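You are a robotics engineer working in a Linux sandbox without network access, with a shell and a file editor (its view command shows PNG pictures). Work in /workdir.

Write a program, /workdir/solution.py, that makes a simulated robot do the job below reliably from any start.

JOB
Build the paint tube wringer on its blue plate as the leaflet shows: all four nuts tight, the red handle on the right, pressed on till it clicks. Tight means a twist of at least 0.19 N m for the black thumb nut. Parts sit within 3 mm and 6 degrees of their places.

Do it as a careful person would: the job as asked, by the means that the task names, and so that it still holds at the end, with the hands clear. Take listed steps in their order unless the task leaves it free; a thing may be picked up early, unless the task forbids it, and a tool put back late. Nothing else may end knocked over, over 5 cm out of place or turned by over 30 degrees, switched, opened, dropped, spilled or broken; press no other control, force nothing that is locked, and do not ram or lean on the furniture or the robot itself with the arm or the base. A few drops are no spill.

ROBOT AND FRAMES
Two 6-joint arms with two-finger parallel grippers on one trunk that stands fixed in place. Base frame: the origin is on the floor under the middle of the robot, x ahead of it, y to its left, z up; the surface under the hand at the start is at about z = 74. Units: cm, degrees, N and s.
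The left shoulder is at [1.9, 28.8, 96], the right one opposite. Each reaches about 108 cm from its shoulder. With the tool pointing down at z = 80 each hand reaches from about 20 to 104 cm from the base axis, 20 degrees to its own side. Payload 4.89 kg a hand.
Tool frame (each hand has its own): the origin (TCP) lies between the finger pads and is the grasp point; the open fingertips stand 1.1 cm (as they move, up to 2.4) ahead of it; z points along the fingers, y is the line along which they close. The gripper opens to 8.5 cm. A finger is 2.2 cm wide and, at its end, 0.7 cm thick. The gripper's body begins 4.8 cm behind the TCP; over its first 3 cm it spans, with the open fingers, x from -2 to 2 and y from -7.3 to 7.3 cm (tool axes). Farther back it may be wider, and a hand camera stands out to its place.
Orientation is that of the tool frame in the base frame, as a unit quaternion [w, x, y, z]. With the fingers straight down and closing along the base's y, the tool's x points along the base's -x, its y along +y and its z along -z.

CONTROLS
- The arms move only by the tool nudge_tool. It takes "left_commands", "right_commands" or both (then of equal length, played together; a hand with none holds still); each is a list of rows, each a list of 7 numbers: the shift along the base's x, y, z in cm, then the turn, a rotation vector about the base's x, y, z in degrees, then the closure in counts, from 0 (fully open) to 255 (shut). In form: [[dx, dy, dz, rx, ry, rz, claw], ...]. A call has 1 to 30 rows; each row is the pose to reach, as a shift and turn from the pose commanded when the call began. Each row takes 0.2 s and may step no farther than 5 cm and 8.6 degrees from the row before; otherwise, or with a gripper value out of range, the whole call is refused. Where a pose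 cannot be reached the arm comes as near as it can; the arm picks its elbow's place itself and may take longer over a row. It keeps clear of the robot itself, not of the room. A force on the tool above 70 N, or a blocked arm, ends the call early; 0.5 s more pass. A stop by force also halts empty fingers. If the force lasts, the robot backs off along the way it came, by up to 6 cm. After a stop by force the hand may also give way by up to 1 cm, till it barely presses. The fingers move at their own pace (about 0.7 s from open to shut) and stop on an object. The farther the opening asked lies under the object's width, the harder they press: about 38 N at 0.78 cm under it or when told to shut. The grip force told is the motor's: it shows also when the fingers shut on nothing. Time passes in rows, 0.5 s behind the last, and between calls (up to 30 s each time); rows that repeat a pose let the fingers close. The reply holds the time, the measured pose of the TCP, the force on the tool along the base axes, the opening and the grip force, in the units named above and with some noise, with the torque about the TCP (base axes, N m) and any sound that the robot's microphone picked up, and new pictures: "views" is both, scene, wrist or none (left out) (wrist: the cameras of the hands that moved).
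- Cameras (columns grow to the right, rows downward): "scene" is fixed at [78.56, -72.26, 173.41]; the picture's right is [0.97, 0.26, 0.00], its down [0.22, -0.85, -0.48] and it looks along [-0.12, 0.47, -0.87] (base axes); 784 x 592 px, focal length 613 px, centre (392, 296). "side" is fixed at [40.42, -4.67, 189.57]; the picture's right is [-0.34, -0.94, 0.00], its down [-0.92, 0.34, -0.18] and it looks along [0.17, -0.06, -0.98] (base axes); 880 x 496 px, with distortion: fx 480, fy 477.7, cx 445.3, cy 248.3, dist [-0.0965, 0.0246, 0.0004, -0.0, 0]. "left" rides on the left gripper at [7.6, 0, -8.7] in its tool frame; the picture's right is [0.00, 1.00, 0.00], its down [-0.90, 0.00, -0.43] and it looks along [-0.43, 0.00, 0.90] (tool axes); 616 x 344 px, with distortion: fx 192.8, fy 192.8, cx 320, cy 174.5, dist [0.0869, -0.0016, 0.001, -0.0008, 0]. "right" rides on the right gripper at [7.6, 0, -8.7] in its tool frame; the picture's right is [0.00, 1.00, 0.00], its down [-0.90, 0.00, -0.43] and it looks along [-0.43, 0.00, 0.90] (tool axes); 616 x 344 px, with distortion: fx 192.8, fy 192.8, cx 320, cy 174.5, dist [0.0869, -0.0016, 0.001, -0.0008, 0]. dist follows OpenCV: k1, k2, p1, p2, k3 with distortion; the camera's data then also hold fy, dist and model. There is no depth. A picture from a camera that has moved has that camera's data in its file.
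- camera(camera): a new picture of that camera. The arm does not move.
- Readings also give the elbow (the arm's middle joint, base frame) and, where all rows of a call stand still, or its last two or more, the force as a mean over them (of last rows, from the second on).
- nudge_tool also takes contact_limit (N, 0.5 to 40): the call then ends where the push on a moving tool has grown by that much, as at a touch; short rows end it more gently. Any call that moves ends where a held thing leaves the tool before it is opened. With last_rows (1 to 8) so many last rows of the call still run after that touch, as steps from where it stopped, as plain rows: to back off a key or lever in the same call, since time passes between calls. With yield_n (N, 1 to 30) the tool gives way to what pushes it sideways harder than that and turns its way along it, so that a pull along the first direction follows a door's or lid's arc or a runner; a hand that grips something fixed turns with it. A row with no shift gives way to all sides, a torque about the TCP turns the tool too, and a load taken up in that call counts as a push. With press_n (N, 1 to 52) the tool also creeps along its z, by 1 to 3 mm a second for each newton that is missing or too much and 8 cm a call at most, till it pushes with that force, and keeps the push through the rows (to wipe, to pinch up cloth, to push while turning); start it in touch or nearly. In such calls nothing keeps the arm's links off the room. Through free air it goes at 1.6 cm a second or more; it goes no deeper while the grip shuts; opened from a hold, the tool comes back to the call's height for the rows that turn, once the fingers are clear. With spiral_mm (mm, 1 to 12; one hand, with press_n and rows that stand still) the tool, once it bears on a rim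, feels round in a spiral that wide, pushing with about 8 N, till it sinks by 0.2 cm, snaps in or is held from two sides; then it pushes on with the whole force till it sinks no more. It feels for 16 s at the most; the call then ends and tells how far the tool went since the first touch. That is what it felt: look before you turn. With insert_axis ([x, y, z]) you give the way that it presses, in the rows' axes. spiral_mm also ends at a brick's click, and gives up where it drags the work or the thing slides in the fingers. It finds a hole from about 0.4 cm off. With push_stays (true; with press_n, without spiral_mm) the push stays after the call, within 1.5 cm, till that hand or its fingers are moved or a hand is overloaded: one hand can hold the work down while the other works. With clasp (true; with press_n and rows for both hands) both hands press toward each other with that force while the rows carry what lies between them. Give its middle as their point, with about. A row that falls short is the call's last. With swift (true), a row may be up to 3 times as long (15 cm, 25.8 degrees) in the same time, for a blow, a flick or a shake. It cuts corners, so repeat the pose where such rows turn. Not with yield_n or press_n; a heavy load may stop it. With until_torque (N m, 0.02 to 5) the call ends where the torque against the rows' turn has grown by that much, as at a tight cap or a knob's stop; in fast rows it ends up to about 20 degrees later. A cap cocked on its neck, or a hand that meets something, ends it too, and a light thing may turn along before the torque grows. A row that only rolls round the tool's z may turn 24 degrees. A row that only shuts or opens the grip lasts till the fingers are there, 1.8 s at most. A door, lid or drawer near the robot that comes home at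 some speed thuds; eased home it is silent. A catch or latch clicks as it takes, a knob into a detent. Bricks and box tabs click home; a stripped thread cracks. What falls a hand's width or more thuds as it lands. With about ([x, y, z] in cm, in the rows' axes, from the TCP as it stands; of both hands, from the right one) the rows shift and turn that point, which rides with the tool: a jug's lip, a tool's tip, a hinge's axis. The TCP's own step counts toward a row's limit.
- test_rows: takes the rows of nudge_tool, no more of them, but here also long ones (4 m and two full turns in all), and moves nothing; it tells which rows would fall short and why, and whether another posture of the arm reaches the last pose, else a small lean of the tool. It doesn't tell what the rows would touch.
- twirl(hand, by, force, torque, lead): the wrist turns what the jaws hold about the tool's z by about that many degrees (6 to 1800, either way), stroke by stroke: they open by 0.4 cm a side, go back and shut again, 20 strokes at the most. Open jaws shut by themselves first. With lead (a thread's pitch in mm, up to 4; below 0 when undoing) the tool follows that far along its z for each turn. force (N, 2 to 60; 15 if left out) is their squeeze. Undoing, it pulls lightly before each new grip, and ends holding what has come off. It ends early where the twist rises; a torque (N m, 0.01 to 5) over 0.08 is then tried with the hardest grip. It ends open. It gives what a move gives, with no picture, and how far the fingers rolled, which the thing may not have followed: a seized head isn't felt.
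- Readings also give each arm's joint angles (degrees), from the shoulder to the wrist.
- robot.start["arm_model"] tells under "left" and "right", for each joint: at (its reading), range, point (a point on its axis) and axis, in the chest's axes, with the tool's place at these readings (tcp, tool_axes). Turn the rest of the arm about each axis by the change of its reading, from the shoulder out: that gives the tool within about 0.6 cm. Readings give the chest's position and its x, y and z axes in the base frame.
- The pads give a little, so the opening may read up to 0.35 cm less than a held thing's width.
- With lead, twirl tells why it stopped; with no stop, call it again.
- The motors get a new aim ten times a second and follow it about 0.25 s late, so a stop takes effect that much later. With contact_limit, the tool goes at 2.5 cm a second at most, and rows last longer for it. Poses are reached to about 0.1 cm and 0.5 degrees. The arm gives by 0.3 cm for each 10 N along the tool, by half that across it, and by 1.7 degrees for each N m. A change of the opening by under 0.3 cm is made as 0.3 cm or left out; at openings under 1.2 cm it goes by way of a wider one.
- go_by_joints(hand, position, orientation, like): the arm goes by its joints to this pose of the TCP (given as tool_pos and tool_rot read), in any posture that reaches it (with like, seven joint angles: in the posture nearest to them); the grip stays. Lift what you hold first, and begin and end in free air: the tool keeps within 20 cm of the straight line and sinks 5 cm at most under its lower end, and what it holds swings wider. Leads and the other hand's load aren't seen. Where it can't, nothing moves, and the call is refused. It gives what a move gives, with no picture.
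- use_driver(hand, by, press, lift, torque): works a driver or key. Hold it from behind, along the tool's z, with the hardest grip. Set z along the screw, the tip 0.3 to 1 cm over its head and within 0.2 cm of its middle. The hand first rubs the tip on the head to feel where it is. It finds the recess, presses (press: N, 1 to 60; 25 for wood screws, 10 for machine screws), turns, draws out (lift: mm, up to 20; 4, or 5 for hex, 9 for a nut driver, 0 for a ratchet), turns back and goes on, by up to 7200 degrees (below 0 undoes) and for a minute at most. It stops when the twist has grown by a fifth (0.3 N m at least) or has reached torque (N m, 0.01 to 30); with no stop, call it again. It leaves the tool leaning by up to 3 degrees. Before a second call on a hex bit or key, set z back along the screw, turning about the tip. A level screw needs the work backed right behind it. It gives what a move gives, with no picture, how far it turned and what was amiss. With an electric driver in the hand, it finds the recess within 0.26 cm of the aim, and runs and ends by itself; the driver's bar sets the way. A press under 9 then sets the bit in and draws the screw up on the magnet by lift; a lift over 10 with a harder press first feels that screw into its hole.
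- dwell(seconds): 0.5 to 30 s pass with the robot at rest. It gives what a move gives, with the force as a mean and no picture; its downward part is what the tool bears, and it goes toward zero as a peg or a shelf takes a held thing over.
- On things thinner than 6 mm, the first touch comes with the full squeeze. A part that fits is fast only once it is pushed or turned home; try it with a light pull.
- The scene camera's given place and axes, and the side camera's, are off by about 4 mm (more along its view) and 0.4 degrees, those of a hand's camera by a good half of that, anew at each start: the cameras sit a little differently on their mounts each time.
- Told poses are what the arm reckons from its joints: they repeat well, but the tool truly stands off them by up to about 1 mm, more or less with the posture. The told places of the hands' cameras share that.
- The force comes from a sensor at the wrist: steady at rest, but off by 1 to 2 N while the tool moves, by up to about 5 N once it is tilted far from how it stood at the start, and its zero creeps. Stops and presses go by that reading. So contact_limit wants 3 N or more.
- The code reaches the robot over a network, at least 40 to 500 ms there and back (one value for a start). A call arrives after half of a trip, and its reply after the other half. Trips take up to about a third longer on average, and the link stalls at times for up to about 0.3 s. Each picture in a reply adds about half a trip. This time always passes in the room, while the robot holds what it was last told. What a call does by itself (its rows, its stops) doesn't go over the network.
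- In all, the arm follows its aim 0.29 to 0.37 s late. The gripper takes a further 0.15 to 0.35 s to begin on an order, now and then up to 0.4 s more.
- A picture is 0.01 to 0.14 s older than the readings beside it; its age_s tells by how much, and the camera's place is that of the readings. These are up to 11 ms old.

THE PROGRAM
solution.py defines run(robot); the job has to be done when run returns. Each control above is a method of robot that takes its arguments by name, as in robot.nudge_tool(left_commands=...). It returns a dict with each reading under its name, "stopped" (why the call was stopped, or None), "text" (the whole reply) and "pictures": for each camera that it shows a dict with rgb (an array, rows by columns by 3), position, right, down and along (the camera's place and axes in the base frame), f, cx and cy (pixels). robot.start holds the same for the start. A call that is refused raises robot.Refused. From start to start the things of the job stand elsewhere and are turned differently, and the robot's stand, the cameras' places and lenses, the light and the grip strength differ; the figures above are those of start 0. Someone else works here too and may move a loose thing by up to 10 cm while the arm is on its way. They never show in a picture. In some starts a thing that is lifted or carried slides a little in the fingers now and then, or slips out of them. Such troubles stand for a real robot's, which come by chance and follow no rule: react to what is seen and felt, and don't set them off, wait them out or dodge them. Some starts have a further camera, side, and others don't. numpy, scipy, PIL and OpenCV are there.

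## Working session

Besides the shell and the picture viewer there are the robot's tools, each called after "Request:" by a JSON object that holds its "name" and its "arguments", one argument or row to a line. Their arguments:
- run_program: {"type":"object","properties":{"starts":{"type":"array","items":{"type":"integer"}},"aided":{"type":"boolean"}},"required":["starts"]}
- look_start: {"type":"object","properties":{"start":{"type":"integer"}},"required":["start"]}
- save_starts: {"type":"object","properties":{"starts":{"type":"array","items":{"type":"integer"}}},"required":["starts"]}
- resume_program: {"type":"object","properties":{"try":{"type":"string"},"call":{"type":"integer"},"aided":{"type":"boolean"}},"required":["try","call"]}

Start 0 reads:
time: 0.0
left_tool_pos: [54.55, 12.99, 111.62]
left_tool_rot: [0.0, 0.001, 1.0, 0.0]
left_ft_force: [0.0, 0.0, 0.0]
left_ft_torque: [0.0, 0.0, 0.0]
left_opening: 8.53
left_grasp_force: 0.1
left_joint angles: [17.2, 7.8, 0.0, 85.5, 93.3, 90.0, 17.1]
left_elbow: [11.32, 39.61, 138.09]
right_tool_pos: [45.16, -38.76, 109.51]
right_tool_rot: [0.001, 0.0, 1.0, -0.002]
right_ft_force: [0.0, 0.0, 0.0]
right_ft_torque: [0.0, 0.0, 0.0]
right_opening: 8.53
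right_grasp_force: 0.0
right_joint angles: [-15.1, -16.7, 0.0, 111.1, 94.5, 90.2, -15.1]
right_elbow: [-5.61, -38.11, 136.71]
chest position: [-0.01, -0.0, 96.02]
chest axes: [[1.0, -0.0002, 0.0], [0.0002, 1.0, 0.0], [0.0, 0.0, 1.0]]
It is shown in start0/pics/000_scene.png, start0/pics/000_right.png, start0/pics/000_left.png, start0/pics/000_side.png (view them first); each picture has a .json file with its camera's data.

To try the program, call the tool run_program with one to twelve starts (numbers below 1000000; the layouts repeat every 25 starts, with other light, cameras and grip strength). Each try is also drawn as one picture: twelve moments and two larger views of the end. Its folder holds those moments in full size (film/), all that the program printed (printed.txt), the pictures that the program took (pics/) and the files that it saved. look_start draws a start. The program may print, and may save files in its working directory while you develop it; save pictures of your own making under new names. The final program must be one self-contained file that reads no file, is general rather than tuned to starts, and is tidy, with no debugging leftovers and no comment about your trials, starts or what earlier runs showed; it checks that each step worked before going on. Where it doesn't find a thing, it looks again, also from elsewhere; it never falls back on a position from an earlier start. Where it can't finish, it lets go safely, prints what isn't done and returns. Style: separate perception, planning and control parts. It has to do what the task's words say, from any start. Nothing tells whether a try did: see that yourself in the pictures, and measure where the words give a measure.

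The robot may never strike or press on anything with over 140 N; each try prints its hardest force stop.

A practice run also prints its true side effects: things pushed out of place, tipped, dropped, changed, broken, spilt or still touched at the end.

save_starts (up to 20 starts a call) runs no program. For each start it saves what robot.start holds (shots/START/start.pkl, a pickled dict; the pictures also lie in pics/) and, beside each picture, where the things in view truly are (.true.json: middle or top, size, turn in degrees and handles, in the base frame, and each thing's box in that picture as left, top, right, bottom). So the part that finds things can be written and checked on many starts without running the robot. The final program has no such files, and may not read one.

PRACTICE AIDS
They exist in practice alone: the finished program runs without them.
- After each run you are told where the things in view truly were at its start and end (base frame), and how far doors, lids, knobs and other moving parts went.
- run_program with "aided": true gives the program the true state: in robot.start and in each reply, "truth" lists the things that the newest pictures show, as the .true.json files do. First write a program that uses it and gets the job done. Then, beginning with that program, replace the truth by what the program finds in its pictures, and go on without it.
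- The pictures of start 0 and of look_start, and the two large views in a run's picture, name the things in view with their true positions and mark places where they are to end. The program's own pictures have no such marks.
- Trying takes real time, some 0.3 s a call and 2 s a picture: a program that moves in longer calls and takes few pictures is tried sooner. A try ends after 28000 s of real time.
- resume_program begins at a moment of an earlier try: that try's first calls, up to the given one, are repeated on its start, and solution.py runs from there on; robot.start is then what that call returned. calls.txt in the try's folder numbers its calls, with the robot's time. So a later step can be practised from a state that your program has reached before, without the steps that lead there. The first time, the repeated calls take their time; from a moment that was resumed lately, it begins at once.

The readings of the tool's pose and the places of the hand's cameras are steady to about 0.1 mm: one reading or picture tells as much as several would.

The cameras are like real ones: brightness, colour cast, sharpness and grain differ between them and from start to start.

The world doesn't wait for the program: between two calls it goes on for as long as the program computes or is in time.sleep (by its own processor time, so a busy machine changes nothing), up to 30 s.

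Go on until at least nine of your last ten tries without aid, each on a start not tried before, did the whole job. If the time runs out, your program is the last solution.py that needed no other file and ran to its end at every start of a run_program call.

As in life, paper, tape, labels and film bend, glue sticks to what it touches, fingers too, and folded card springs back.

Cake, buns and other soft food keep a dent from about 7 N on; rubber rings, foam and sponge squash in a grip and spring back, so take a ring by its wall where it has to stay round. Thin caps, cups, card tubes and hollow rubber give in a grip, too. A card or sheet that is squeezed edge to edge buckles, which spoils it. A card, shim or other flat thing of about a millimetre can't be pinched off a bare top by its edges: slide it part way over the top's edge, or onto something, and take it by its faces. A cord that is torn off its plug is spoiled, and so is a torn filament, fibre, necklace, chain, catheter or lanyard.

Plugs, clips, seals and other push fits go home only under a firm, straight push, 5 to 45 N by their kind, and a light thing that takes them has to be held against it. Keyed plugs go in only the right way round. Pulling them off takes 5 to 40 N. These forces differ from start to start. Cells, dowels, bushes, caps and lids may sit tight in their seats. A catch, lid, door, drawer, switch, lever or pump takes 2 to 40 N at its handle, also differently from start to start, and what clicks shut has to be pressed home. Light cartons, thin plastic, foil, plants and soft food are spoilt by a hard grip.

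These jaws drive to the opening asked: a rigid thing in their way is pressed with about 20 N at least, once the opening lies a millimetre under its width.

```bash
cd /workdir; ls -laR . | head -50; cat start0/pics/*.json; nproc; free -g; python3 -V; pip list 2>/dev/null
```

```text
.:
total 16
drwxr-xr-x  4 agent agent 4096 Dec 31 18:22 .
drwxr-xr-x 22 root  root  4096 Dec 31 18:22 ..
drwxr-xr-x  2 agent agent 4096 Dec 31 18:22 pics
drwxr-xr-x  3 agent agent 4096 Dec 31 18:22 start0

./pics:
total 8
drwxr-xr-x 2 agent agent 4096 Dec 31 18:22 .
drwxr-xr-x 4 agent agent 4096 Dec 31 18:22 ..

./start0:
total 12
drwxr-xr-x 3 agent agent 4096 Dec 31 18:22 .
drwxr-xr-x 4 agent agent 4096 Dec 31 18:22 ..
drwxr-xr-x 2 agent agent 4096 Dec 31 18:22 pics

./start0/pics:
total 1824
drwxr-xr-x 2 agent agent   4096 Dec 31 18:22 .
drwxr-xr-x 3 agent agent   4096 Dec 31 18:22 ..
-rw-r--r-- 1 agent agent    273 Jan  1  1970 000_left.json
-rw-r--r-- 1 agent agent 303493 Jan  1  1970 000_left.png
-rw-r--r-- 1 agent agent    272 Jan  1  1970 000_right.json
-rw-r--r-- 1 agent agent 300856 Jan  1  1970 000_right.png
-rw-r--r-- 1 agent agent    196 Jan  1  1970 000_scene.json
-rw-r--r-- 1 agent agent 686768 Jan  1  1970 000_scene.png
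-rw-r--r-- 1 agent agent    272 Jan  1  1970 000_side.json
-rw-r--r-- 1 agent agent 544750 Jan  1  1970 000_side.png
{"position": [46.92, 13.07, 120.35], "right": [0.0012, 1.0, -0.0009], "down": [0.9024, -0.0007, 0.4308], "along": [0.4308, -0.0014, -0.9024], "f": 192.8, "cx": 320.0, "cy": 174.5, "fy": 192.8, "dist": [0.0869, -0.0016, 0.001, -0.0008, 0], "model": "radial", "age_s": 0.019}{"position": [37.63, -38.7, 118.25], "right": [0.0001, 1.0, -0.0045], "down": [0.9021, 0.0018, 0.4316], "along": [0.4316, -0.0041, -0.9021], "f": 192.8, "cx": 320.0, "cy": 174.5, "fy": 192.8, "dist": [0.0869, -0.0016, 0.001, -0.0008, 0], "model": "radial", "age_s": 0.043}{"position": [78.56, -72.26, 173.41], "right": [0.9666, 0.2562, 0.0], "down": [0.2241, -0.8457, -0.4844], "along": [-0.1241, 0.4682, -0.8749], "f": 612.8, "cx": 392.0, "cy": 296.0, "age_s": 0.054}{"position": [40.42, -4.67, 189.57], "right": [-0.345, -0.9386, 0.0], "down": [-0.9225, 0.3391, -0.1844], "along": [0.1731, -0.0636, -0.9828], "f": 480.0, "cx": 445.3, "cy": 248.3, "fy": 477.7, "dist": [-0.0965, 0.0246, 0.0004, -0.0, 0], "model": "radial", "age_s": 0.094}2
               total        used        free      shared  buff/cache   available
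Mem:               3           0           3           0           0           3
Swap:              0           0           0
Python 3.13.15
```

View /workdir/start0/pics/000_scene.png

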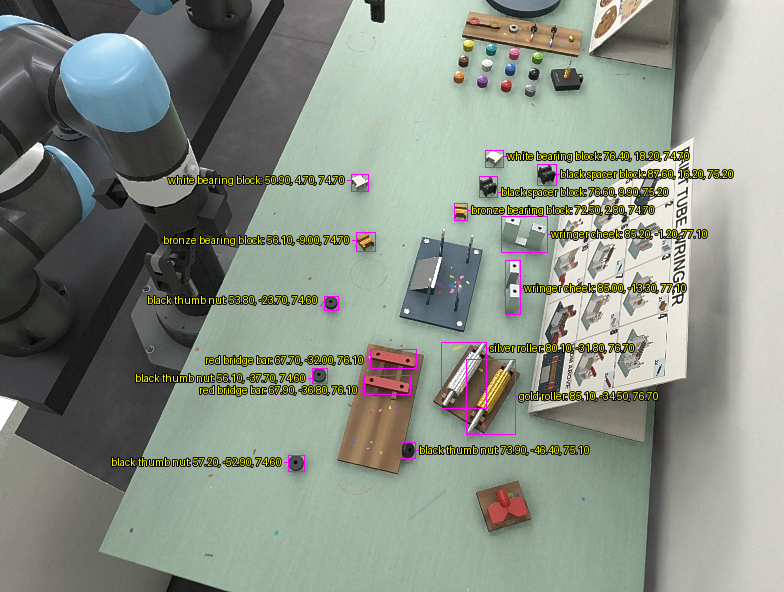

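View /workdir/start0/pics/000_right.png

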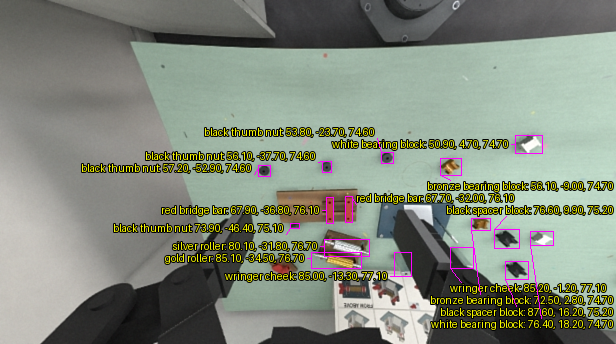

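View /workdir/start0/pics/000_left.png

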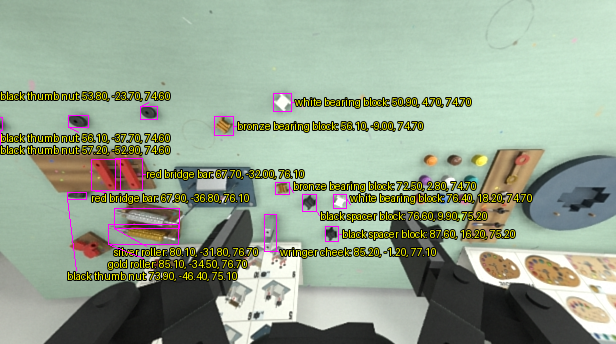

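View /workdir/start0/pics/000_side.png

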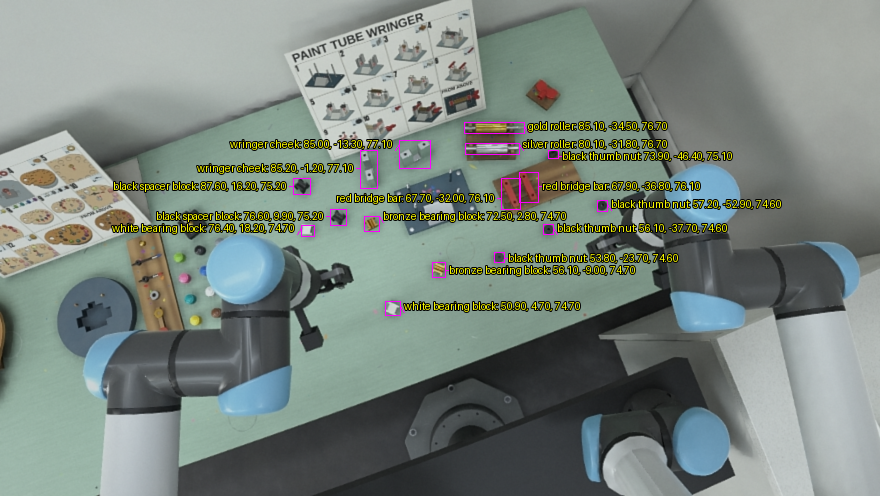

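Request:
{"name": "save_starts", "arguments": {
  "starts": [0,1,2,3,4,5,6,7,8,9,10,11,12,13,14,15,16,17,18,19]
}}

```text
shots/0: start.pkl, pics/000_scene.true.json, pics/000_right.true.json, pics/000_left.true.json, pics/000_side.true.json
shots/1: start.pkl, pics/000_scene.true.json, pics/000_right.true.json, pics/000_left.true.json, pics/000_side.true.json
shots/2: start.pkl, pics/000_scene.true.json, pics/000_right.true.json, pics/000_left.true.json, pics/000_side.true.json
shots/3: start.pkl, pics/000_scene.true.json, pics/000_right.true.json, pics/000_left.true.json, pics/000_side.true.json
shots/4: start.pkl, pics/000_scene.true.json, pics/000_right.true.json, pics/000_left.true.json, pics/000_side.true.json
shots/5: start.pkl, pics/000_scene.true.json, pics/000_right.true.json, pics/000_left.true.json, pics/000_side.true.json
shots/6: start.pkl, pics/000_scene.true.json, pics/000_right.true.json, pics/000_left.true.json, pics/000_side.true.json
shots/7: start.pkl, pics/000_scene.true.json, pics/000_right.true.json, pics/000_left.true.json, pics/000_side.true.json
shots/8: start.pkl, pics/000_scene.true.json, pics/000_right.true.json, pics/000_left.true.json, pics/000_side.true.json
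shots/9: start.pkl, pics/000_scene.true.json, pics/000_right.true.json, pics/000_left.true.json, pics/000_side.true.json
shots/10: start.pkl, pics/000_scene.true.json, pics/000_right.true.json, pics/000_left.true.json, pics/000_side.true.json
shots/11: start.pkl, pics/000_scene.true.json, pics/000_right.true.json, pics/000_left.true.json, pics/000_side.true.json
shots/12: start.pkl, pics/000_scene.true.json, pics/000_right.true.json, pics/000_left.true.json, pics/000_side.true.json
shots/13: start.pkl, pics/000_scene.true.json, pics/000_right.true.json, pics/000_left.true.json, pics/000_side.true.json
shots/14: start.pkl, pics/000_scene.true.json, pics/000_right.true.json, pics/000_left.true.json, pics/000_side.true.json
shots/15: start.pkl, pics/000_scene.true.json, pics/000_right.true.json, pics/000_left.true.json, pics/000_side.true.json
shots/16: start.pkl, pics/000_scene.true.json, pics/000_right.true.json, pics/000_left.true.json, pics/000_side.true.json
shots/17: start.pkl, pics/000_scene.true.json, pics/000_right.true.json, pics/000_left.true.json, pics/000_side.true.json
shots/18: start.pkl, pics/000_scene.true.json, pics/000_right.true.json, pics/000_left.true.json, pics/000_side.true.json
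shots/19: start.pkl, pics/000_scene.true.json, pics/000_right.true.json, pics/000_left.true.json, pics/000_side.true.json
```

Request:
{"name": "save_starts", "arguments": {
  "starts": [20,21,22,23,24]
}}

```text
shots/20: start.pkl, pics/000_scene.true.json, pics/000_right.true.json, pics/000_left.true.json, pics/000_side.true.json
shots/21: start.pkl, pics/000_scene.true.json, pics/000_right.true.json, pics/000_left.true.json, pics/000_side.true.json
shots/22: start.pkl, pics/000_scene.true.json, pics/000_right.true.json, pics/000_left.true.json, pics/000_side.true.json
shots/23: start.pkl, pics/000_scene.true.json, pics/000_right.true.json, pics/000_left.true.json, pics/000_side.true.json
shots/24: start.pkl, pics/000_scene.true.json, pics/000_right.true.json, pics/000_left.true.json, pics/000_side.true.json
```

```bash
cd /workdir; ls -la shots/0 shots/0/pics; cat shots/0/pics/000_scene.true.json; echo; python3 -c "
import pickle
d=pickle.load(open('shots/0/start.pkl','rb'))
for k,v in d.items():
    if k=='pictures':
        for c,p in v.items(): print(c,{a:(b if a!='rgb' else b.shape) for a,b in p.items()})
    else: print(k,':',v)
"; python3 -c "
import numpy, scipy, cv2, PIL; print(numpy.__version__, scipy.__version__, cv2.__version__, PIL.__version__)"; python3 -c "import matplotlib"; which gcc g++ cc
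```

```text
shots/0:
total 3900
drwxr-xr-x  3 agent agent    4096 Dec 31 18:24 .
drwxr-xr-x 27 agent agent    4096 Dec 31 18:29 ..
drwxr-xr-x  2 agent agent    4096 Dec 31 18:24 pics
-rw-r--r--  1 agent agent 3978598 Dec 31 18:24 start.pkl

shots/0/pics:
total 1804
drwxr-xr-x 2 agent agent   4096 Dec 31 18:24 .
drwxr-xr-x 3 agent agent   4096 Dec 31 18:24 ..
-rw-r--r-- 1 agent agent    273 Jan  1  1970 000_left.json
-rw-r--r-- 1 agent agent 287918 Jan  1  1970 000_left.png
-rw-r--r-- 1 agent agent   2664 Jan  1  1970 000_left.true.json
-rw-r--r-- 1 agent agent    272 Jan  1  1970 000_right.json
-rw-r--r-- 1 agent agent 283547 Jan  1  1970 000_right.png
-rw-r--r-- 1 agent agent   2701 Jan  1  1970 000_right.true.json
-rw-r--r-- 1 agent agent    196 Jan  1  1970 000_scene.json
-rw-r--r-- 1 agent agent 687612 Jan  1  1970 000_scene.png
-rw-r--r-- 1 agent agent   2701 Jan  1  1970 000_scene.true.json
-rw-r--r-- 1 agent agent    272 Jan  1  1970 000_side.json
-rw-r--r-- 1 agent agent 539146 Jan  1  1970 000_side.png
-rw-r--r-- 1 agent agent   2701 Jan  1  1970 000_side.true.json
{"time_s": 0.0, "things": [{"name": "wringer cheek", "centre": [85.0, -13.3, 77.1], "size": [1.6, 7.6, 6.3], "yaw": 10.0, "tilt": 0, "foot_top_z": [74.0, 80.3], "box": [505, 260, 520, 314]}, {"name": "bronze bearing block", "centre": [56.1, -9.0, 74.7], "size": [2.4, 2.8, 1.5], "yaw": 48.0, "tilt": 0, "foot_top_z": [74.0, 75.5], "box": [356, 232, 375, 251]}, {"name": "black spacer block", "centre": [76.6, 9.9, 75.2], "size": [2.4, 2.8, 2.5], "yaw": 41.0, "tilt": 0, "foot_top_z": [74.0, 76.5], "box": [479, 176, 497, 197]}, {"name": "white bearing block", "centre": [50.9, 4.7, 74.7], "size": [2.4, 2.8, 1.4], "yaw": -43.0, "tilt": 0, "foot_top_z": [74.0, 75.4], "box": [351, 174, 368, 191]}, {"name": "red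 bridge bar", "centre": [67.7, -32.0, 76.1], "size": [1.6, 7.6, 1.0], "yaw": -88.0, "tilt": 0, "foot_top_z": [75.6, 76.6], "box": [370, 349, 416, 368]}, {"name": "wringer cheek", "centre": [85.2, -1.2, 77.1], "size": [1.6, 7.6, 6.3], "yaw": 85.0, "tilt": 0, "foot_top_z": [74.0, 80.3], "box": [501, 216, 547, 252]}, {"name": "bronze bearing block", "centre": [72.5, 2.8, 74.7], "size": [2.4, 2.8, 1.5], "yaw": 8.0, "tilt": 0, "foot_top_z": [74.0, 75.5], "box": [454, 203, 467, 220]}, {"name": "black spacer block", "centre": [87.6, 16.2, 75.2], "size": [2.4, 2.8, 2.5], "yaw": -144.0, "tilt": 0, "foot_top_z": [74.0, 76.5], "box": [537, 164, 556, 185]}, {"name": "white bearing block", "centre": [76.4, 18.2, 74.7], "size": [2.4, 2.8, 1.4], "yaw": -25.0, "tilt": 0, "foot_top_z": [74.0, 75.4], "box": [485, 150, 503, 167]}, {"name": "red bridge bar", "centre": [67.9, -36.8, 76.1], "size": [1.6, 7.6, 1.0], "yaw": -88.0, "tilt": 0, "foot_top_z": [75.6, 76.6], "box": [364, 375, 410, 394]}, {"name": "silver roller", "centre": [80.1, -31.8, 76.7], "size": [2.3, 2.3, 13.4], "yaw": 136.0, "tilt": 90, "foot_top_z": [75.5, 77.9], "box": [441, 342, 486, 408]}, {"name": "gold roller", "centre": [85.1, -34.5, 76.7], "size": [2.3, 2.3, 15.1], "yaw": 116.0, "tilt": 90, "foot_top_z": [75.5, 77.9], "box": [466, 359, 515, 434]}, {"name": "black thumb nut", "centre": [53.8, -23.7, 74.6], "size": [2.5, 2.5, 1.3], "yaw": 23.0, "tilt": 0, "foot_top_z": [74.0, 75.3], "box": [324, 296, 338, 310]}, {"name": "black thumb nut", "centre": [56.1, -37.7, 74.6], "size": [2.5, 2.5, 1.3], "yaw": -56.0, "tilt": 0, "foot_top_z": [74.0, 75.3], "box": [312, 368, 327, 383]}, {"name": "black thumb nut", "centre": [57.2, -52.9, 74.6], "size": [2.5, 2.5, 1.3], "yaw": -55.0, "tilt": 0, "foot_top_z": [74.0, 75.3], "box": [288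, 455, 304, 471]}, {"name": "black thumb nut", "centre": [73.9, -46.4, 75.1], "size": [2.5, 2.5, 1.3], "yaw": -178.0, "tilt": 46, "foot_top_z": [73.7, 76.4], "box": [401, 442, 415, 458]}]}
stopped : None
text : time: 0.0
left_tool_pos: [54.55, 12.99, 111.62]
left_tool_rot: [0.0, 0.001, 1.0, 0.0]
left_ft_force: [0.0, 0.0, 0.0]
left_ft_torque: [0.0, 0.0, 0.0]
left_opening: 8.53
left_grasp_force: 0.1
left_joint angles: [17.2, 7.8, 0.0, 85.5, 93.3, 90.0, 17.1]
left_elbow: [11.32, 39.61, 138.09]
right_tool_pos: [45.16, -38.76, 109.51]
right_tool_rot: [0.001, 0.0, 1.0, -0.002]
right_ft_force: [0.0, 0.0, 0.0]
right_ft_torque: [0.0, 0.0, 0.0]
right_opening: 8.53
right_grasp_force: 0.0
right_joint angles: [-15.1, -16.7, 0.0, 111.1, 94.5, 90.2, -15.1]
right_elbow: [-5.61, -38.11, 136.71]
chest position: [-0.01, -0.0, 96.02]
chest axes: [[1.0, -0.0002, 0.0], [0.0002, 1.0, 0.0], [0.0, 0.0, 1.0]]
time : 0.0
left_tool_pos : [54.55, 12.99, 111.62]
left_tool_rot : [0.0, 0.001, 1.0, 0.0]
left_ft_force : [0.0, 0.0, 0.0]
left_ft_torque : [0.0, 0.0, 0.0]
left_opening : 8.53
left_grasp_force : 0.1
left_joint angles : [17.2, 7.8, 0.0, 85.5, 93.3, 90.0, 17.1]
left_elbow : [11.32, 39.61, 138.09]
right_tool_pos : [45.16, -38.76, 109.51]
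right_tool_rot : [0.001, 0.0, 1.0, -0.002]
right_ft_force : [0.0, 0.0, 0.0]
right_ft_torque : [0.0, 0.0, 0.0]
right_opening : 8.53
right_grasp_force : 0.0
right_joint angles : [-15.1, -16.7, 0.0, 111.1, 94.5, 90.2, -15.1]
right_elbow : [-5.61, -38.11, 136.71]
chest position : [-0.01, -0.0, 96.02]
chest axes : [[1.0, -0.0002, 0.0], [0.0002, 1.0, 0.0], [0.0, 0.0, 1.0]]
scene {'position': array([ 78.56, -72.26, 173.41]), 'right': array([0.9666, 0.2562, 0.    ]), 'down': array([ 0.2241, -0.8457, -0.4844]), 'along': array([-0.1241,  0.4682, -0.8749]), 'f': 612.8, 'cx': 392.0, 'cy': 296.0, 'age_s': 0.054, 'rgb': (592, 784, 3)}
right {'position': array([ 37.63, -38.7 , 118.25]), 'right': array([ 1.0e-04,  1.0e+00, -4.5e-03]), 'down': array([0.9021, 0.0018, 0.4316]), 'along': array([ 0.4316, -0.0041, -0.9021]), 'f': 192.8, 'cx': 320.0, 'cy': 174.5, 'fy': 192.8, 'dist': array([ 0.0869, -0.0016,  0.001 , -0.0008,  0.    ]), 'model': 'radial', 'age_s': 0.043, 'rgb': (344, 616, 3)}
left {'position': array([ 46.92,  13.07, 120.35]), 'right': array([ 1.2e-03,  1.0e+00, -9.0e-04]), 'down': array([ 9.024e-01, -7.000e-04,  4.308e-01]), 'along': array([ 0.4308, -0.0014, -0.9024]), 'f': 192.8, 'cx': 320.0, 'cy': 174.5, 'fy': 192.8, 'dist': array([ 0.0869, -0.0016,  0.001 , -0.0008,  0.    ]), 'model': 'radial', 'age_s': 0.019, 'rgb': (344, 616, 3)}
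side {'position': array([ 40.42,  -4.67, 189.57]), 'right': array([-0.345 , -0.9386,  0.    ]), 'down': array([-0.9225,  0.3391, -0.1844]), 'along': array([ 0.1731, -0.0636, -0.9828]), 'f': 480.0, 'cx': 445.3, 'cy': 248.3, 'fy': 477.7, 'dist': array([-0.0965,  0.0246,  0.0004, -0.    ,  0.    ]), 'model': 'radial', 'age_s': 0.094, 'rgb': (496, 880, 3)}
arm_model : {'left': {'at': [17.17, 7.84, 0.0, 85.47, 93.31, 90.0, 17.11], 'range': [[-170.0, 170.0], [-95.0, 112.0], [0.0, 0.0], [2.0, 164.0], [-66.0, 273.0], [-170.0, 170.0], [-175.0, 175.0]], 'point': [[6.0, 42.0, 0.0], [1.93, 28.82, 0.0], [1.93, 28.82, 0.0], [11.33, 39.62, 42.1], [48.72, 28.06, 39.83], [44.97, 15.93, 39.83], [54.53, 12.98, 29.83]], 'axis': [[0.0, 0.0, -1.0], [0.2953, 0.9554, 0.0], [0.0, 0.0, 0.0], [0.2953, 0.9554, 0.0], [-0.2953, -0.9554, 0.0], [0.9554, -0.2953, -0.0002], [0.0001, -0.0001, 1.0]], 'slides': [False, False, False, False, False, False, False], 'tcp': [54.52, 12.98, 15.63], 'tool_axes': [[-1.0, 0.001, 0.0001], [0.001, 1.0, 0.0001], [-0.0001, 0.0001, -1.0]]}, 'right': {'at': [-15.12, -16.65, 0.0, 111.07, 94.52, 90.18, -15.12], 'range': [[-170.0, 170.0], [-95.0, 112.0], [0.0, 0.0], [2.0, 164.0], [-66.0, 273.0], [-170.0, 170.0], [-175.0, 175.0]], 'point': [[6.0, -42.0, 0.0], [9.6, -28.68, 0.0], [9.6, -28.68, 0.0], [-5.57, -38.15, 40.72], [32.16, -48.34, 37.7], [35.47, -36.08, 37.7], [45.13, -38.72, 27.71]], 'axis': [[0.0, 0.0, 1.0], [0.2608, 0.9654, 0.0], [0.0, 0.0, 0.0], [0.2608, 0.9654, 0.0], [-0.2608, -0.9654, 0.0], [-0.9654, 0.2608, -0.0018], [0.0009, -0.0036, -1.0]], 'slides': [False, False, False, False, False, False, False], 'tcp': [45.14, -38.77, 13.51], 'tool_axes': [[-1.0, -0.0001, -0.0009], [-0.0001, 1.0, -0.0036], [0.0009, -0.0036, -1.0]]}}
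2.3.5 1.16.1 4.12.0 12.3.0Traceback (most recent call last):
  File "<string>", line 1, in <module>
    import matplotlib
ModuleNotFoundError: No module named 'matplotlib'
which: no gcc in (/usr/local/sbin:/usr/local/bin:/usr/sbin:/usr/bin:/sbin:/bin)
which: no g++ in (/usr/local/sbin:/usr/local/bin:/usr/sbin:/usr/bin:/sbin:/bin)
which: no cc in (/usr/local/sbin:/usr/local/bin:/usr/sbin:/usr/bin:/sbin:/bin)
```

```bash
cd /workdir; mkdir -p dev v; cat > dev/mont.py <<'E'
import sys, cv2, numpy as np
def mont(files, out, cols=2, scale=1.0, labels=None):
    ims=[cv2.imread(f) if isinstance(f,str) else f for f in files]
    ims=[cv2.resize(i,None,fx=scale,fy=scale,interpolation=cv2.INTER_CUBIC if scale>1 else cv2.INTER_AREA) for i in ims]
    h=max(i.shape[0] for i in ims); w=max(i.shape[1] for i in ims)
    rows=(len(ims)+cols-1)//cols
    M=np.zeros((rows*h,cols*w,3),np.uint8)
    for k,i in enumerate(ims):
        M[k//cols*h:k//cols*h+i.shape[0],k%cols*w:k%cols*w+i.shape[1]]=i
        l = labels[k] if labels else (files[k][-28:] if isinstance(files[k],str) else '')
        cv2.putText(M,l,(k%cols*w+4,k//cols*h+14),0,0.45,(0,0,255),1)
    cv2.imwrite(out,M)
if __name__=='__main__':
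    mont(sys.argv[4:],sys.argv[1],int(sys.argv[2]),float(sys.argv[3]))
E
python3 dev/mont.py v/a.png 3 0.85 shots/{1,2,3,4,5,6}/pics/000_scene.png
python3 - <<'E'
import cv2
i=cv2.imread('/workdir/shots/0/pics/000_scene.png')
cv2.imwrite('/workdir/v/b.png',cv2.resize(i[130:550,270:700],None,fx=3,fy=3,interpolation=cv2.INTER_CUBIC))
E
```

```text
(no output)
```

View /workdir/v/a.png

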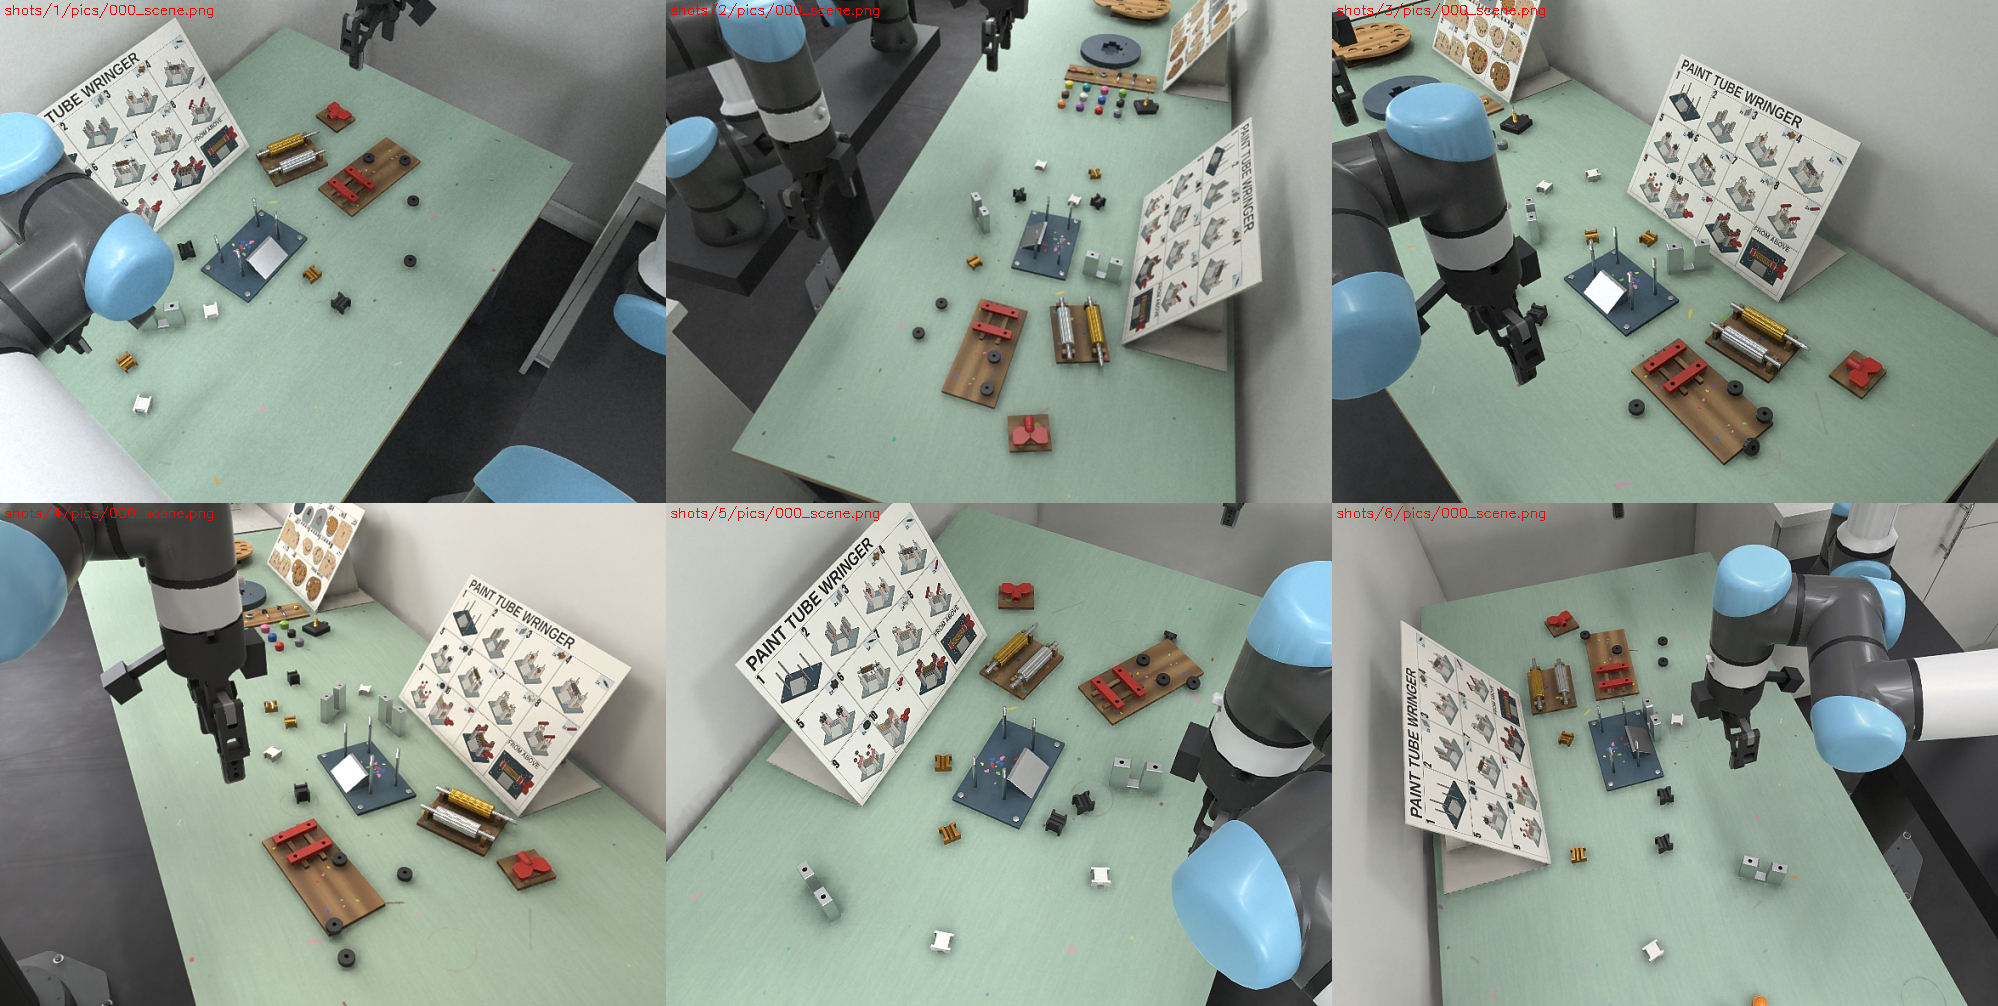

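View /workdir/v/b.png

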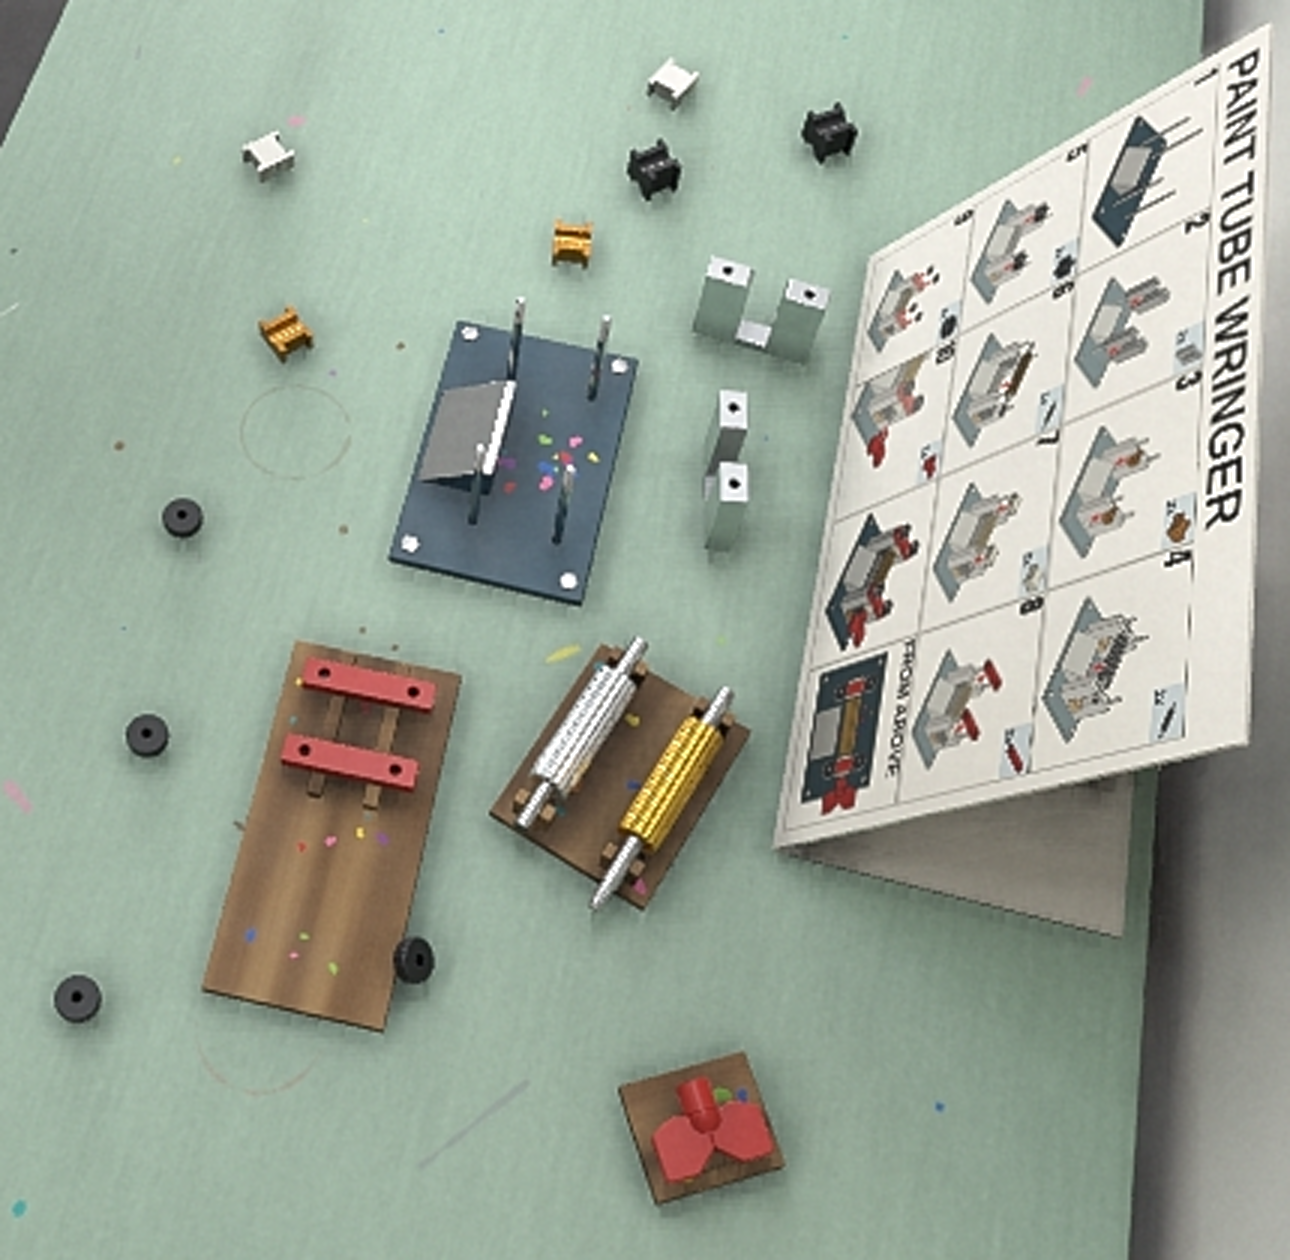

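```bash
cd /workdir; python3 - <<'E'
import json,glob,pickle
for s in range(25):
    T={}
    for f in glob.glob(f'shots/{s}/pics/*.true.json'):
        for t in json.load(open(f))['things']:
            T[(t['name'],tuple(t['centre']))]=t
    d=pickle.load(open(f'shots/{s}/start.pkl','rb'))
    print('==',s,len(T),list(d['pictures']),d['left_tool_pos'],d['right_tool_pos'],d['chest position'],d['chest axes'][0], 'scene',d['pictures']['scene']['position'],d['pictures']['scene']['f'],d['pictures']['scene']['rgb'].shape,d['pictures']['left']['f'],d['pictures']['left']['rgb'].shape)
    names=sorted(set(k[0] for k in T))
    if s<6:
      for n in names:
        print('   ',n,' | '.join('%s y%d%s'%(t['centre'],t['yaw'],' t%d'%t['tilt'] if t['tilt'] else '') for k,t in T.items() if k[0]==n))
E
```

```text
== 0 16 ['scene', 'right', 'left', 'side'] [54.55, 12.99, 111.62] [45.16, -38.76, 109.51] [-0.01, -0.0, 96.02] [1.0, -0.0002, 0.0] scene [ 78.56 -72.26 173.41] 612.8 (592, 784, 3) 192.8 (344, 616, 3)
    black spacer block [76.6, 9.9, 75.2] y41 | [87.6, 16.2, 75.2] y-144
    black thumb nut [53.8, -23.7, 74.6] y23 | [56.1, -37.7, 74.6] y-56 | [57.2, -52.9, 74.6] y-55 | [73.9, -46.4, 75.1] y-178 t46
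    bronze bearing block [56.1, -9.0, 74.7] y48 | [72.5, 2.8, 74.7] y8
    gold roller [85.1, -34.5, 76.7] y116 t90
    red bridge bar [67.7, -32.0, 76.1] y-88 | [67.9, -36.8, 76.1] y-88
    silver roller [80.1, -31.8, 76.7] y136 t90
    white bearing block [50.9, 4.7, 74.7] y-43 | [76.4, 18.2, 74.7] y-25
    wringer cheek [85.0, -13.3, 77.1] y10 | [85.2, -1.2, 77.1] y85
== 1 16 ['scene', 'right', 'left', 'side'] [62.74, 23.42, 108.9] [64.9, -35.0, 109.65] [0.01, -0.02, 95.99] [1.0, 0.0, 0.0] scene [ 20.87  35.87 175.05] 734.2 (592, 784, 3) 192.8 (344, 616, 3)
    black spacer block [52.5, -9.6, 75.2] y-93 | [83.2, -1.5, 75.2] y-33
    black thumb nut [47.3, -25.1, 74.6] y72 | [68.2, -41.6, 75.4] y-99 | [54.7, -37.9, 74.6] y105 | [61.7, -45.6, 75.4] y-65
    bronze bearing block [60.6, -11.7, 74.7] y170 | [75.6, 21.4, 74.7] y81
    gold roller [84.1, -34.2, 76.7] y110 t90
    red bridge bar [67.2, -30.8, 76.1] y-99 | [66.4, -35.6, 76.1] y-99
    silver roller [79.4, -31.1, 76.7] y130 t90
    white bearing block [67.8, 25.1, 74.7] y-152 | [70.6, 5.5, 74.7] y51
    wringer cheek [75.9, 12.2, 77.1] y137 | [89.4, 30.2, 77.1] y-159
== 2 16 ['scene', 'right', 'left', 'side'] [55.74, -5.65, 107.15] [45.0, -54.55, 106.28] [0.01, -0.02, 95.98] [1.0, -0.0002, 0.0] scene [ 82.91 -95.48 156.18] 572.9 (592, 784, 3) 192.8 (344, 616, 3)
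    black spacer block [62.6, -11.5, 75.2] y-59 | [81.2, -8.4, 75.2] y60
    black thumb nut [55.7, -46.1, 74.6] y15 | [69.5, -54.9, 75.4] y-96 | [53.9, -53.8, 74.6] y-162 | [70.1, -61.3, 75.4] y-92
    bronze bearing block [58.7, -34.0, 74.7] y52 | [78.8, 2.0, 74.7] y113
    gold roller [86.4, -44.6, 76.7] y153 t90
    red bridge bar [67.8, -45.2, 76.1] y-92 | [67.6, -50.0, 76.1] y-92
    silver roller [80.8, -45.6, 76.7] y173 t90
    white bearing block [64.9, 1.2, 74.7] y-4 | [75.7, -9.2, 74.7] y-11
    wringer cheek [56.1, -21.8, 77.1] y40 | [85.3, -29.6, 77.1] y86
== 3 16 ['scene', 'right', 'left', 'side'] [55.16, 9.81, 109.27] [52.01, -39.14, 101.83] [-0.0, -0.0, 96.0] [1.0, -0.0002, 0.0] scene [ 35.41 -84.87 156.63] 759.5 (592, 784, 3) 192.8 (344, 616, 3)
    black spacer block [67.4, -6.2, 75.2] y-126 | [67.9, -14.9, 75.2] y122
    black thumb nut [68.9, -40.0, 74.6] y42 | [81.8, -47.7, 75.4] y-37 | [76.7, -55.8, 75.1] y48 t55 | [81.6, -53.8, 75.4] y-110
    bronze bearing block [94.8, -12.2, 74.7] y-81 | [87.0, -4.5, 74.7] y-28
    gold roller [94.1, -43.4, 76.7] y143 t90
    red bridge bar [77.6, -36.6, 76.1] y-91 | [77.5, -41.4, 76.1] y-91
    silver roller [88.4, -43.4, 76.7] y163 t90
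    white bearing block [89.1, 14.8, 74.7] y-69 | [99.3, 11.6, 74.7] y69
    wringer cheek [95.2, -22.9, 77.1] y-120 | [79.8, 4.5, 77.1] y-28
== 4 16 ['scene', 'right', 'left', 'side'] [54.68, 12.39, 107.58] [52.09, -42.26, 107.45] [0.0, -0.01, 95.99] [1.0, 0.0, 0.0] scene [ 43.2  -91.42 144.68] 669.9 (592, 784, 3) 192.8 (344, 616, 3)
    black spacer block [69.5, -19.6, 75.2] y169 | [82.7, 18.2, 75.2] y-6
    black thumb nut [63.1, -47.5, 75.4] y-96 | [68.9, -36.8, 75.4] y27 | [62.7, -52.3, 74.6] y-108 | [77.2, -43.0, 74.6] y-173
    bronze bearing block [74.0, 9.8, 74.7] y76 | [75.8, 2.5, 74.7] y-13
    gold roller [95.1, -36.3, 76.7] y164 t90
    red bridge bar [64.5, -28.9, 76.1] y-82 | [65.1, -33.6, 76.1] y-82
    silver roller [89.8, -38.3, 76.7] y-176 t90
    white bearing block [95.9, 7.2, 74.7] y-39 | [68.7, -6.1, 74.7] y118
    wringer cheek [94.8, -7.0, 77.1] y-173 | [85.6, 2.2, 77.1] y122
== 5 16 ['scene', 'right', 'left', 'side'] [47.23, 4.72, 111.59] [59.36, -53.82, 105.73] [-0.03, -0.01, 96.0] [1.0, -0.0002, 0.0] scene [ 50.8   41.74 170.17] 813.3 (592, 784, 3) 192.8 (344, 616, 3)
    black spacer block [64.2, -13.3, 75.2] y136 | [66.6, -8.2, 75.2] y180
    black thumb nut [61.2, -42.7, 75.4] y-120 | [66.0, -45.5, 75.4] y-120 | [56.3, -44.9, 74.8] y-88 t16 | [63.7, -54.0, 75.0] y117 t46
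    bronze bearing block [80.7, 0.6, 74.7] y140 | [88.0, -10.4, 74.7] y-62
    gold roller [88.2, -37.0, 76.7] y123 t90
    red bridge bar [68.9, -35.0, 76.1] y-120 | [66.4, -39.2, 76.1] y-120
    silver roller [82.9, -35.0, 76.7] y143 t90
    white bearing block [57.2, -3.1, 74.7] y115 | [73.4, 16.0, 74.7] y-74
    wringer cheek [58.5, -20.6, 77.1] y107 | [92.3, 18.2, 77.1] y65
== 6 16 ['scene', 'right', 'left', 'side'] [55.55, 7.29, 102.32] [58.08, -51.62, 106.06] [-0.01, 0.01, 96.01] [1.0, -0.0002, 0.0] scene [ 76.93  47.03 164.54] 607.1 (592, 784, 3) 192.8 (344, 616, 3)
== 7 16 ['scene', 'right', 'left', 'side'] [55.77, 5.56, 108.26] [52.36, -44.23, 112.66] [-0.0, 0.01, 95.99] [1.0, 0.0, 0.0] scene [ 25.48 -89.21 154.49] 738.0 (592, 784, 3) 192.8 (344, 616, 3)
== 8 16 ['scene', 'right', 'left', 'side'] [56.05, -0.43, 106.8] [50.43, -40.77, 108.76] [0.01, -0.01, 96.0] [1.0, 0.0, 0.0] scene [ 43.37  52.01 136.75] 672.3 (592, 784, 3) 192.8 (344, 616, 3)
== 9 16 ['scene', 'right', 'left', 'side'] [54.19, 14.31, 102.46] [59.04, -40.26, 103.17] [0.01, 0.0, 95.99] [1.0, 0.0, 0.0] scene [ 46.95 -63.24 173.65] 706.4 (592, 784, 3) 192.8 (344, 616, 3)
== 10 16 ['scene', 'right', 'left', 'side'] [53.46, 16.86, 107.78] [65.75, -42.29, 103.24] [0.0, -0.01, 96.01] [1.0, 0.0, 0.0] scene [ 20.37 -43.93 173.81] 758.1 (592, 784, 3) 192.8 (344, 616, 3)
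== 11 16 ['scene', 'right', 'left', 'side'] [55.98, 3.19, 106.2] [52.1, -58.58, 104.33] [0.0, -0.01, 96.01] [1.0, -0.0002, 0.0] scene [ 77.47 -80.31 161.47] 569.5 (592, 784, 3) 192.8 (344, 616, 3)
== 12 16 ['scene', 'right', 'left', 'side'] [55.84, 5.33, 105.05] [50.31, -50.67, 106.31] [0.0, 0.02, 96.0] [1.0, -0.0002, 0.0] scene [ 42.45 -76.14 174.07] 813.3 (592, 784, 3) 192.8 (344, 616, 3)
== 13 16 ['scene', 'right', 'left', 'side'] [54.02, 14.95, 108.19] [58.35, -31.9, 110.46] [-0.01, 0.01, 95.99] [1.0, -0.0002, 0.0] scene [  8.1  -69.03 148.13] 813.3 (592, 784, 3) 192.8 (344, 616, 3)
== 14 16 ['scene', 'right', 'left', 'side'] [55.05, 10.68, 111.38] [58.17, -40.14, 110.67] [-0.01, 0.01, 95.99] [1.0, 0.0, 0.0] scene [ 43.61  71.61 147.98] 735.5 (592, 784, 3) 192.8 (344, 616, 3)
== 15 16 ['scene', 'right', 'left', 'side'] [55.66, 6.46, 104.47] [62.11, -39.24, 111.51] [0.0, 0.0, 96.0] [1.0, -0.0002, 0.0] scene [ 88.21 -79.37 153.06] 611.0 (592, 784, 3) 192.8 (344, 616, 3)
== 16 16 ['scene', 'right', 'left', 'side'] [55.81, 5.37, 109.47] [43.44, -51.38, 103.88] [-0.01, -0.02, 96.01] [1.0, -0.0002, 0.0] scene [  58.82 -108.    148.16] 667.2 (592, 784, 3) 192.8 (344, 616, 3)
== 17 16 ['scene', 'right', 'left', 'side'] [61.26, 20.27, 108.38] [55.45, -30.84, 104.57] [-0.02, 0.01, 95.99] [1.0, 0.0, 0.0] scene [ 19.29  99.25 159.57] 813.3 (592, 784, 3) 192.8 (344, 616, 3)
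== 18 16 ['scene', 'right', 'left', 'side'] [55.98, 2.52, 105.58] [51.95, -45.35, 111.79] [-0.02, -0.0, 95.99] [1.0, 0.0, 0.0] scene [  43.06 -100.74  148.34] 755.8 (592, 784, 3) 192.8 (344, 616, 3)
== 19 16 ['scene', 'right', 'left', 'side'] [55.9, 3.93, 105.29] [61.62, -38.76, 103.17] [0.01, 0.01, 96.0] [1.0, -0.0002, 0.0] scene [ 47.04  69.   153.12] 751.2 (592, 784, 3) 192.8 (344, 616, 3)
== 20 16 ['scene', 'right', 'left', 'side'] [56.05, 1.4, 102.86] [47.64, -51.91, 106.53] [-0.01, 0.0, 96.0] [1.0, -0.0002, 0.0] scene [ 36.67  84.79 160.5 ] 813.3 (592, 784, 3) 192.8 (344, 616, 3)
== 21 16 ['scene', 'right', 'left', 'side'] [55.87, 3.98, 109.65] [51.71, -40.9, 105.26] [-0.01, 0.0, 96.0] [1.0, 0.0, 0.0] scene [ 78.6  -90.48 155.79] 605.5 (592, 784, 3) 192.8 (344, 616, 3)
== 22 16 ['scene', 'right', 'left', 'side'] [55.17, 9.77, 107.73] [48.44, -39.27, 109.1] [0.01, -0.02, 96.0] [1.0, -0.0002, 0.0] scene [ 71.86  41.84 172.38] 725.8 (592, 784, 3) 192.8 (344, 616, 3)
== 23 16 ['scene', 'right', 'left', 'side'] [55.07, 10.38, 112.45] [60.15, -46.65, 102.0] [-0.01, 0.01, 95.99] [1.0, -0.0002, 0.0] scene [ 91.87  49.3  153.2 ] 602.1 (592, 784, 3) 192.8 (344, 616, 3)
== 24 16 ['scene', 'right', 'left', 'side'] [56.1, -0.18, 107.59] [40.89, -45.5, 105.86] [-0.01, 0.01, 96.02] [1.0, 0.0, 0.0] scene [ 39.52 -76.12 167.01] 791.4 (592, 784, 3) 192.8 (344, 616, 3)
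```

```bash
cd /workdir; cat > dev/cam.py <<'E'
import numpy as np, cv2, json, pickle
class Cam:
    def __init__(s,p):
        s.rgb=p.get('rgb'); s.pos=np.array(p['position'],float)
        R=np.array([p['right'],p['down'],p['along']],float)
        u,_,vt=np.linalg.svd(R); s.R=u@vt
        s.f=p['f']; s.fy=p.get('fy',p['f']); s.cx=p['cx']; s.cy=p['cy']
        s.d=np.array(p.get('dist',[0]*5),float)
    def proj(s,P):
        P=np.asarray(P,float); q=(P-s.pos)@s.R.T
        z=np.maximum(q[...,2],1e-3); x=q[...,0]/z; y=q[...,1]/z
        r2=x*x+y*y; k1,k2,p1,p2,k3=s.d
        g=1+r2*(k1+r2*(k2+r2*k3))
        xd=x*g+2*p1*x*y+p2*(r2+2*x*x); yd=y*g+p1*(r2+2*y*y)+2*p2*x*y
        uv=np.stack([s.f*xd+s.cx,s.fy*yd+s.cy],-1)
        uv[(r2>6)|(q[...,2]<0.1)]=-1000
        return uv
    def ray(s,uv):
        uv=np.asarray(uv,float)
        xd=(uv[...,0]-s.cx)/s.f; yd=(uv[...,1]-s.cy)/s.fy; x=xd.copy(); y=yd.copy()
        k1,k2,p1,p2,k3=s.d
        for _ in range(30):
            r2=x*x+y*y; g=1+r2*(k1+r2*(k2+r2*k3))
            x=(xd-2*p1*x*y-p2*(r2+2*x*x))/g; y=(yd-p1*(r2+2*y*y)-2*p2*x*y)/g
        d=np.stack([x,y,np.ones_like(x)],-1)@s.R
        return d/np.linalg.norm(d,axis=-1,keepdims=True)
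    def hit(s,uv,z):
        d=s.ray(uv); t=(z-s.pos[2])/d[...,2]
        return s.pos+d*t[...,None]
    def ortho(s,x0,x1,y0,y1,z,res):
        xs=np.arange(x1,x0,-res); ys=np.arange(y1,y0,-res)
        X,Y=np.meshgrid(xs,ys,indexing='ij')
        uv=s.proj(np.stack([X,Y,np.full_like(X,z)],-1)).astype(np.float32)
        return cv2.remap(s.rgb,uv[...,0],uv[...,1],cv2.INTER_CUBIC)
def load(png):
    p=json.load(open(png[:-4]+'.json')); p['rgb']=cv2.imread(png)[...,::-1].copy()
    return Cam(p)
def save(path,rgb): cv2.imwrite(path,np.ascontiguousarray(rgb[...,::-1]))
E
python3 - <<'E'
import sys; sys.path.insert(0,'/workdir/dev')
from cam import *; from mont import mont
ims=[]
for s in range(25):
    c=load(f'/workdir/shots/{s}/pics/000_side.png')
    o=c.ortho(35,120,-80,45,74.5,0.2)
    ims.append(o[...,::-1].copy())
mont(ims[:12],'/workdir/v/a.png',3,1,[str(i) for i in range(12)])
mont(ims[12:],'/workdir/v/b.png',3,1,[str(i) for i in range(12,25)])
E
```

```text
(no output)
```

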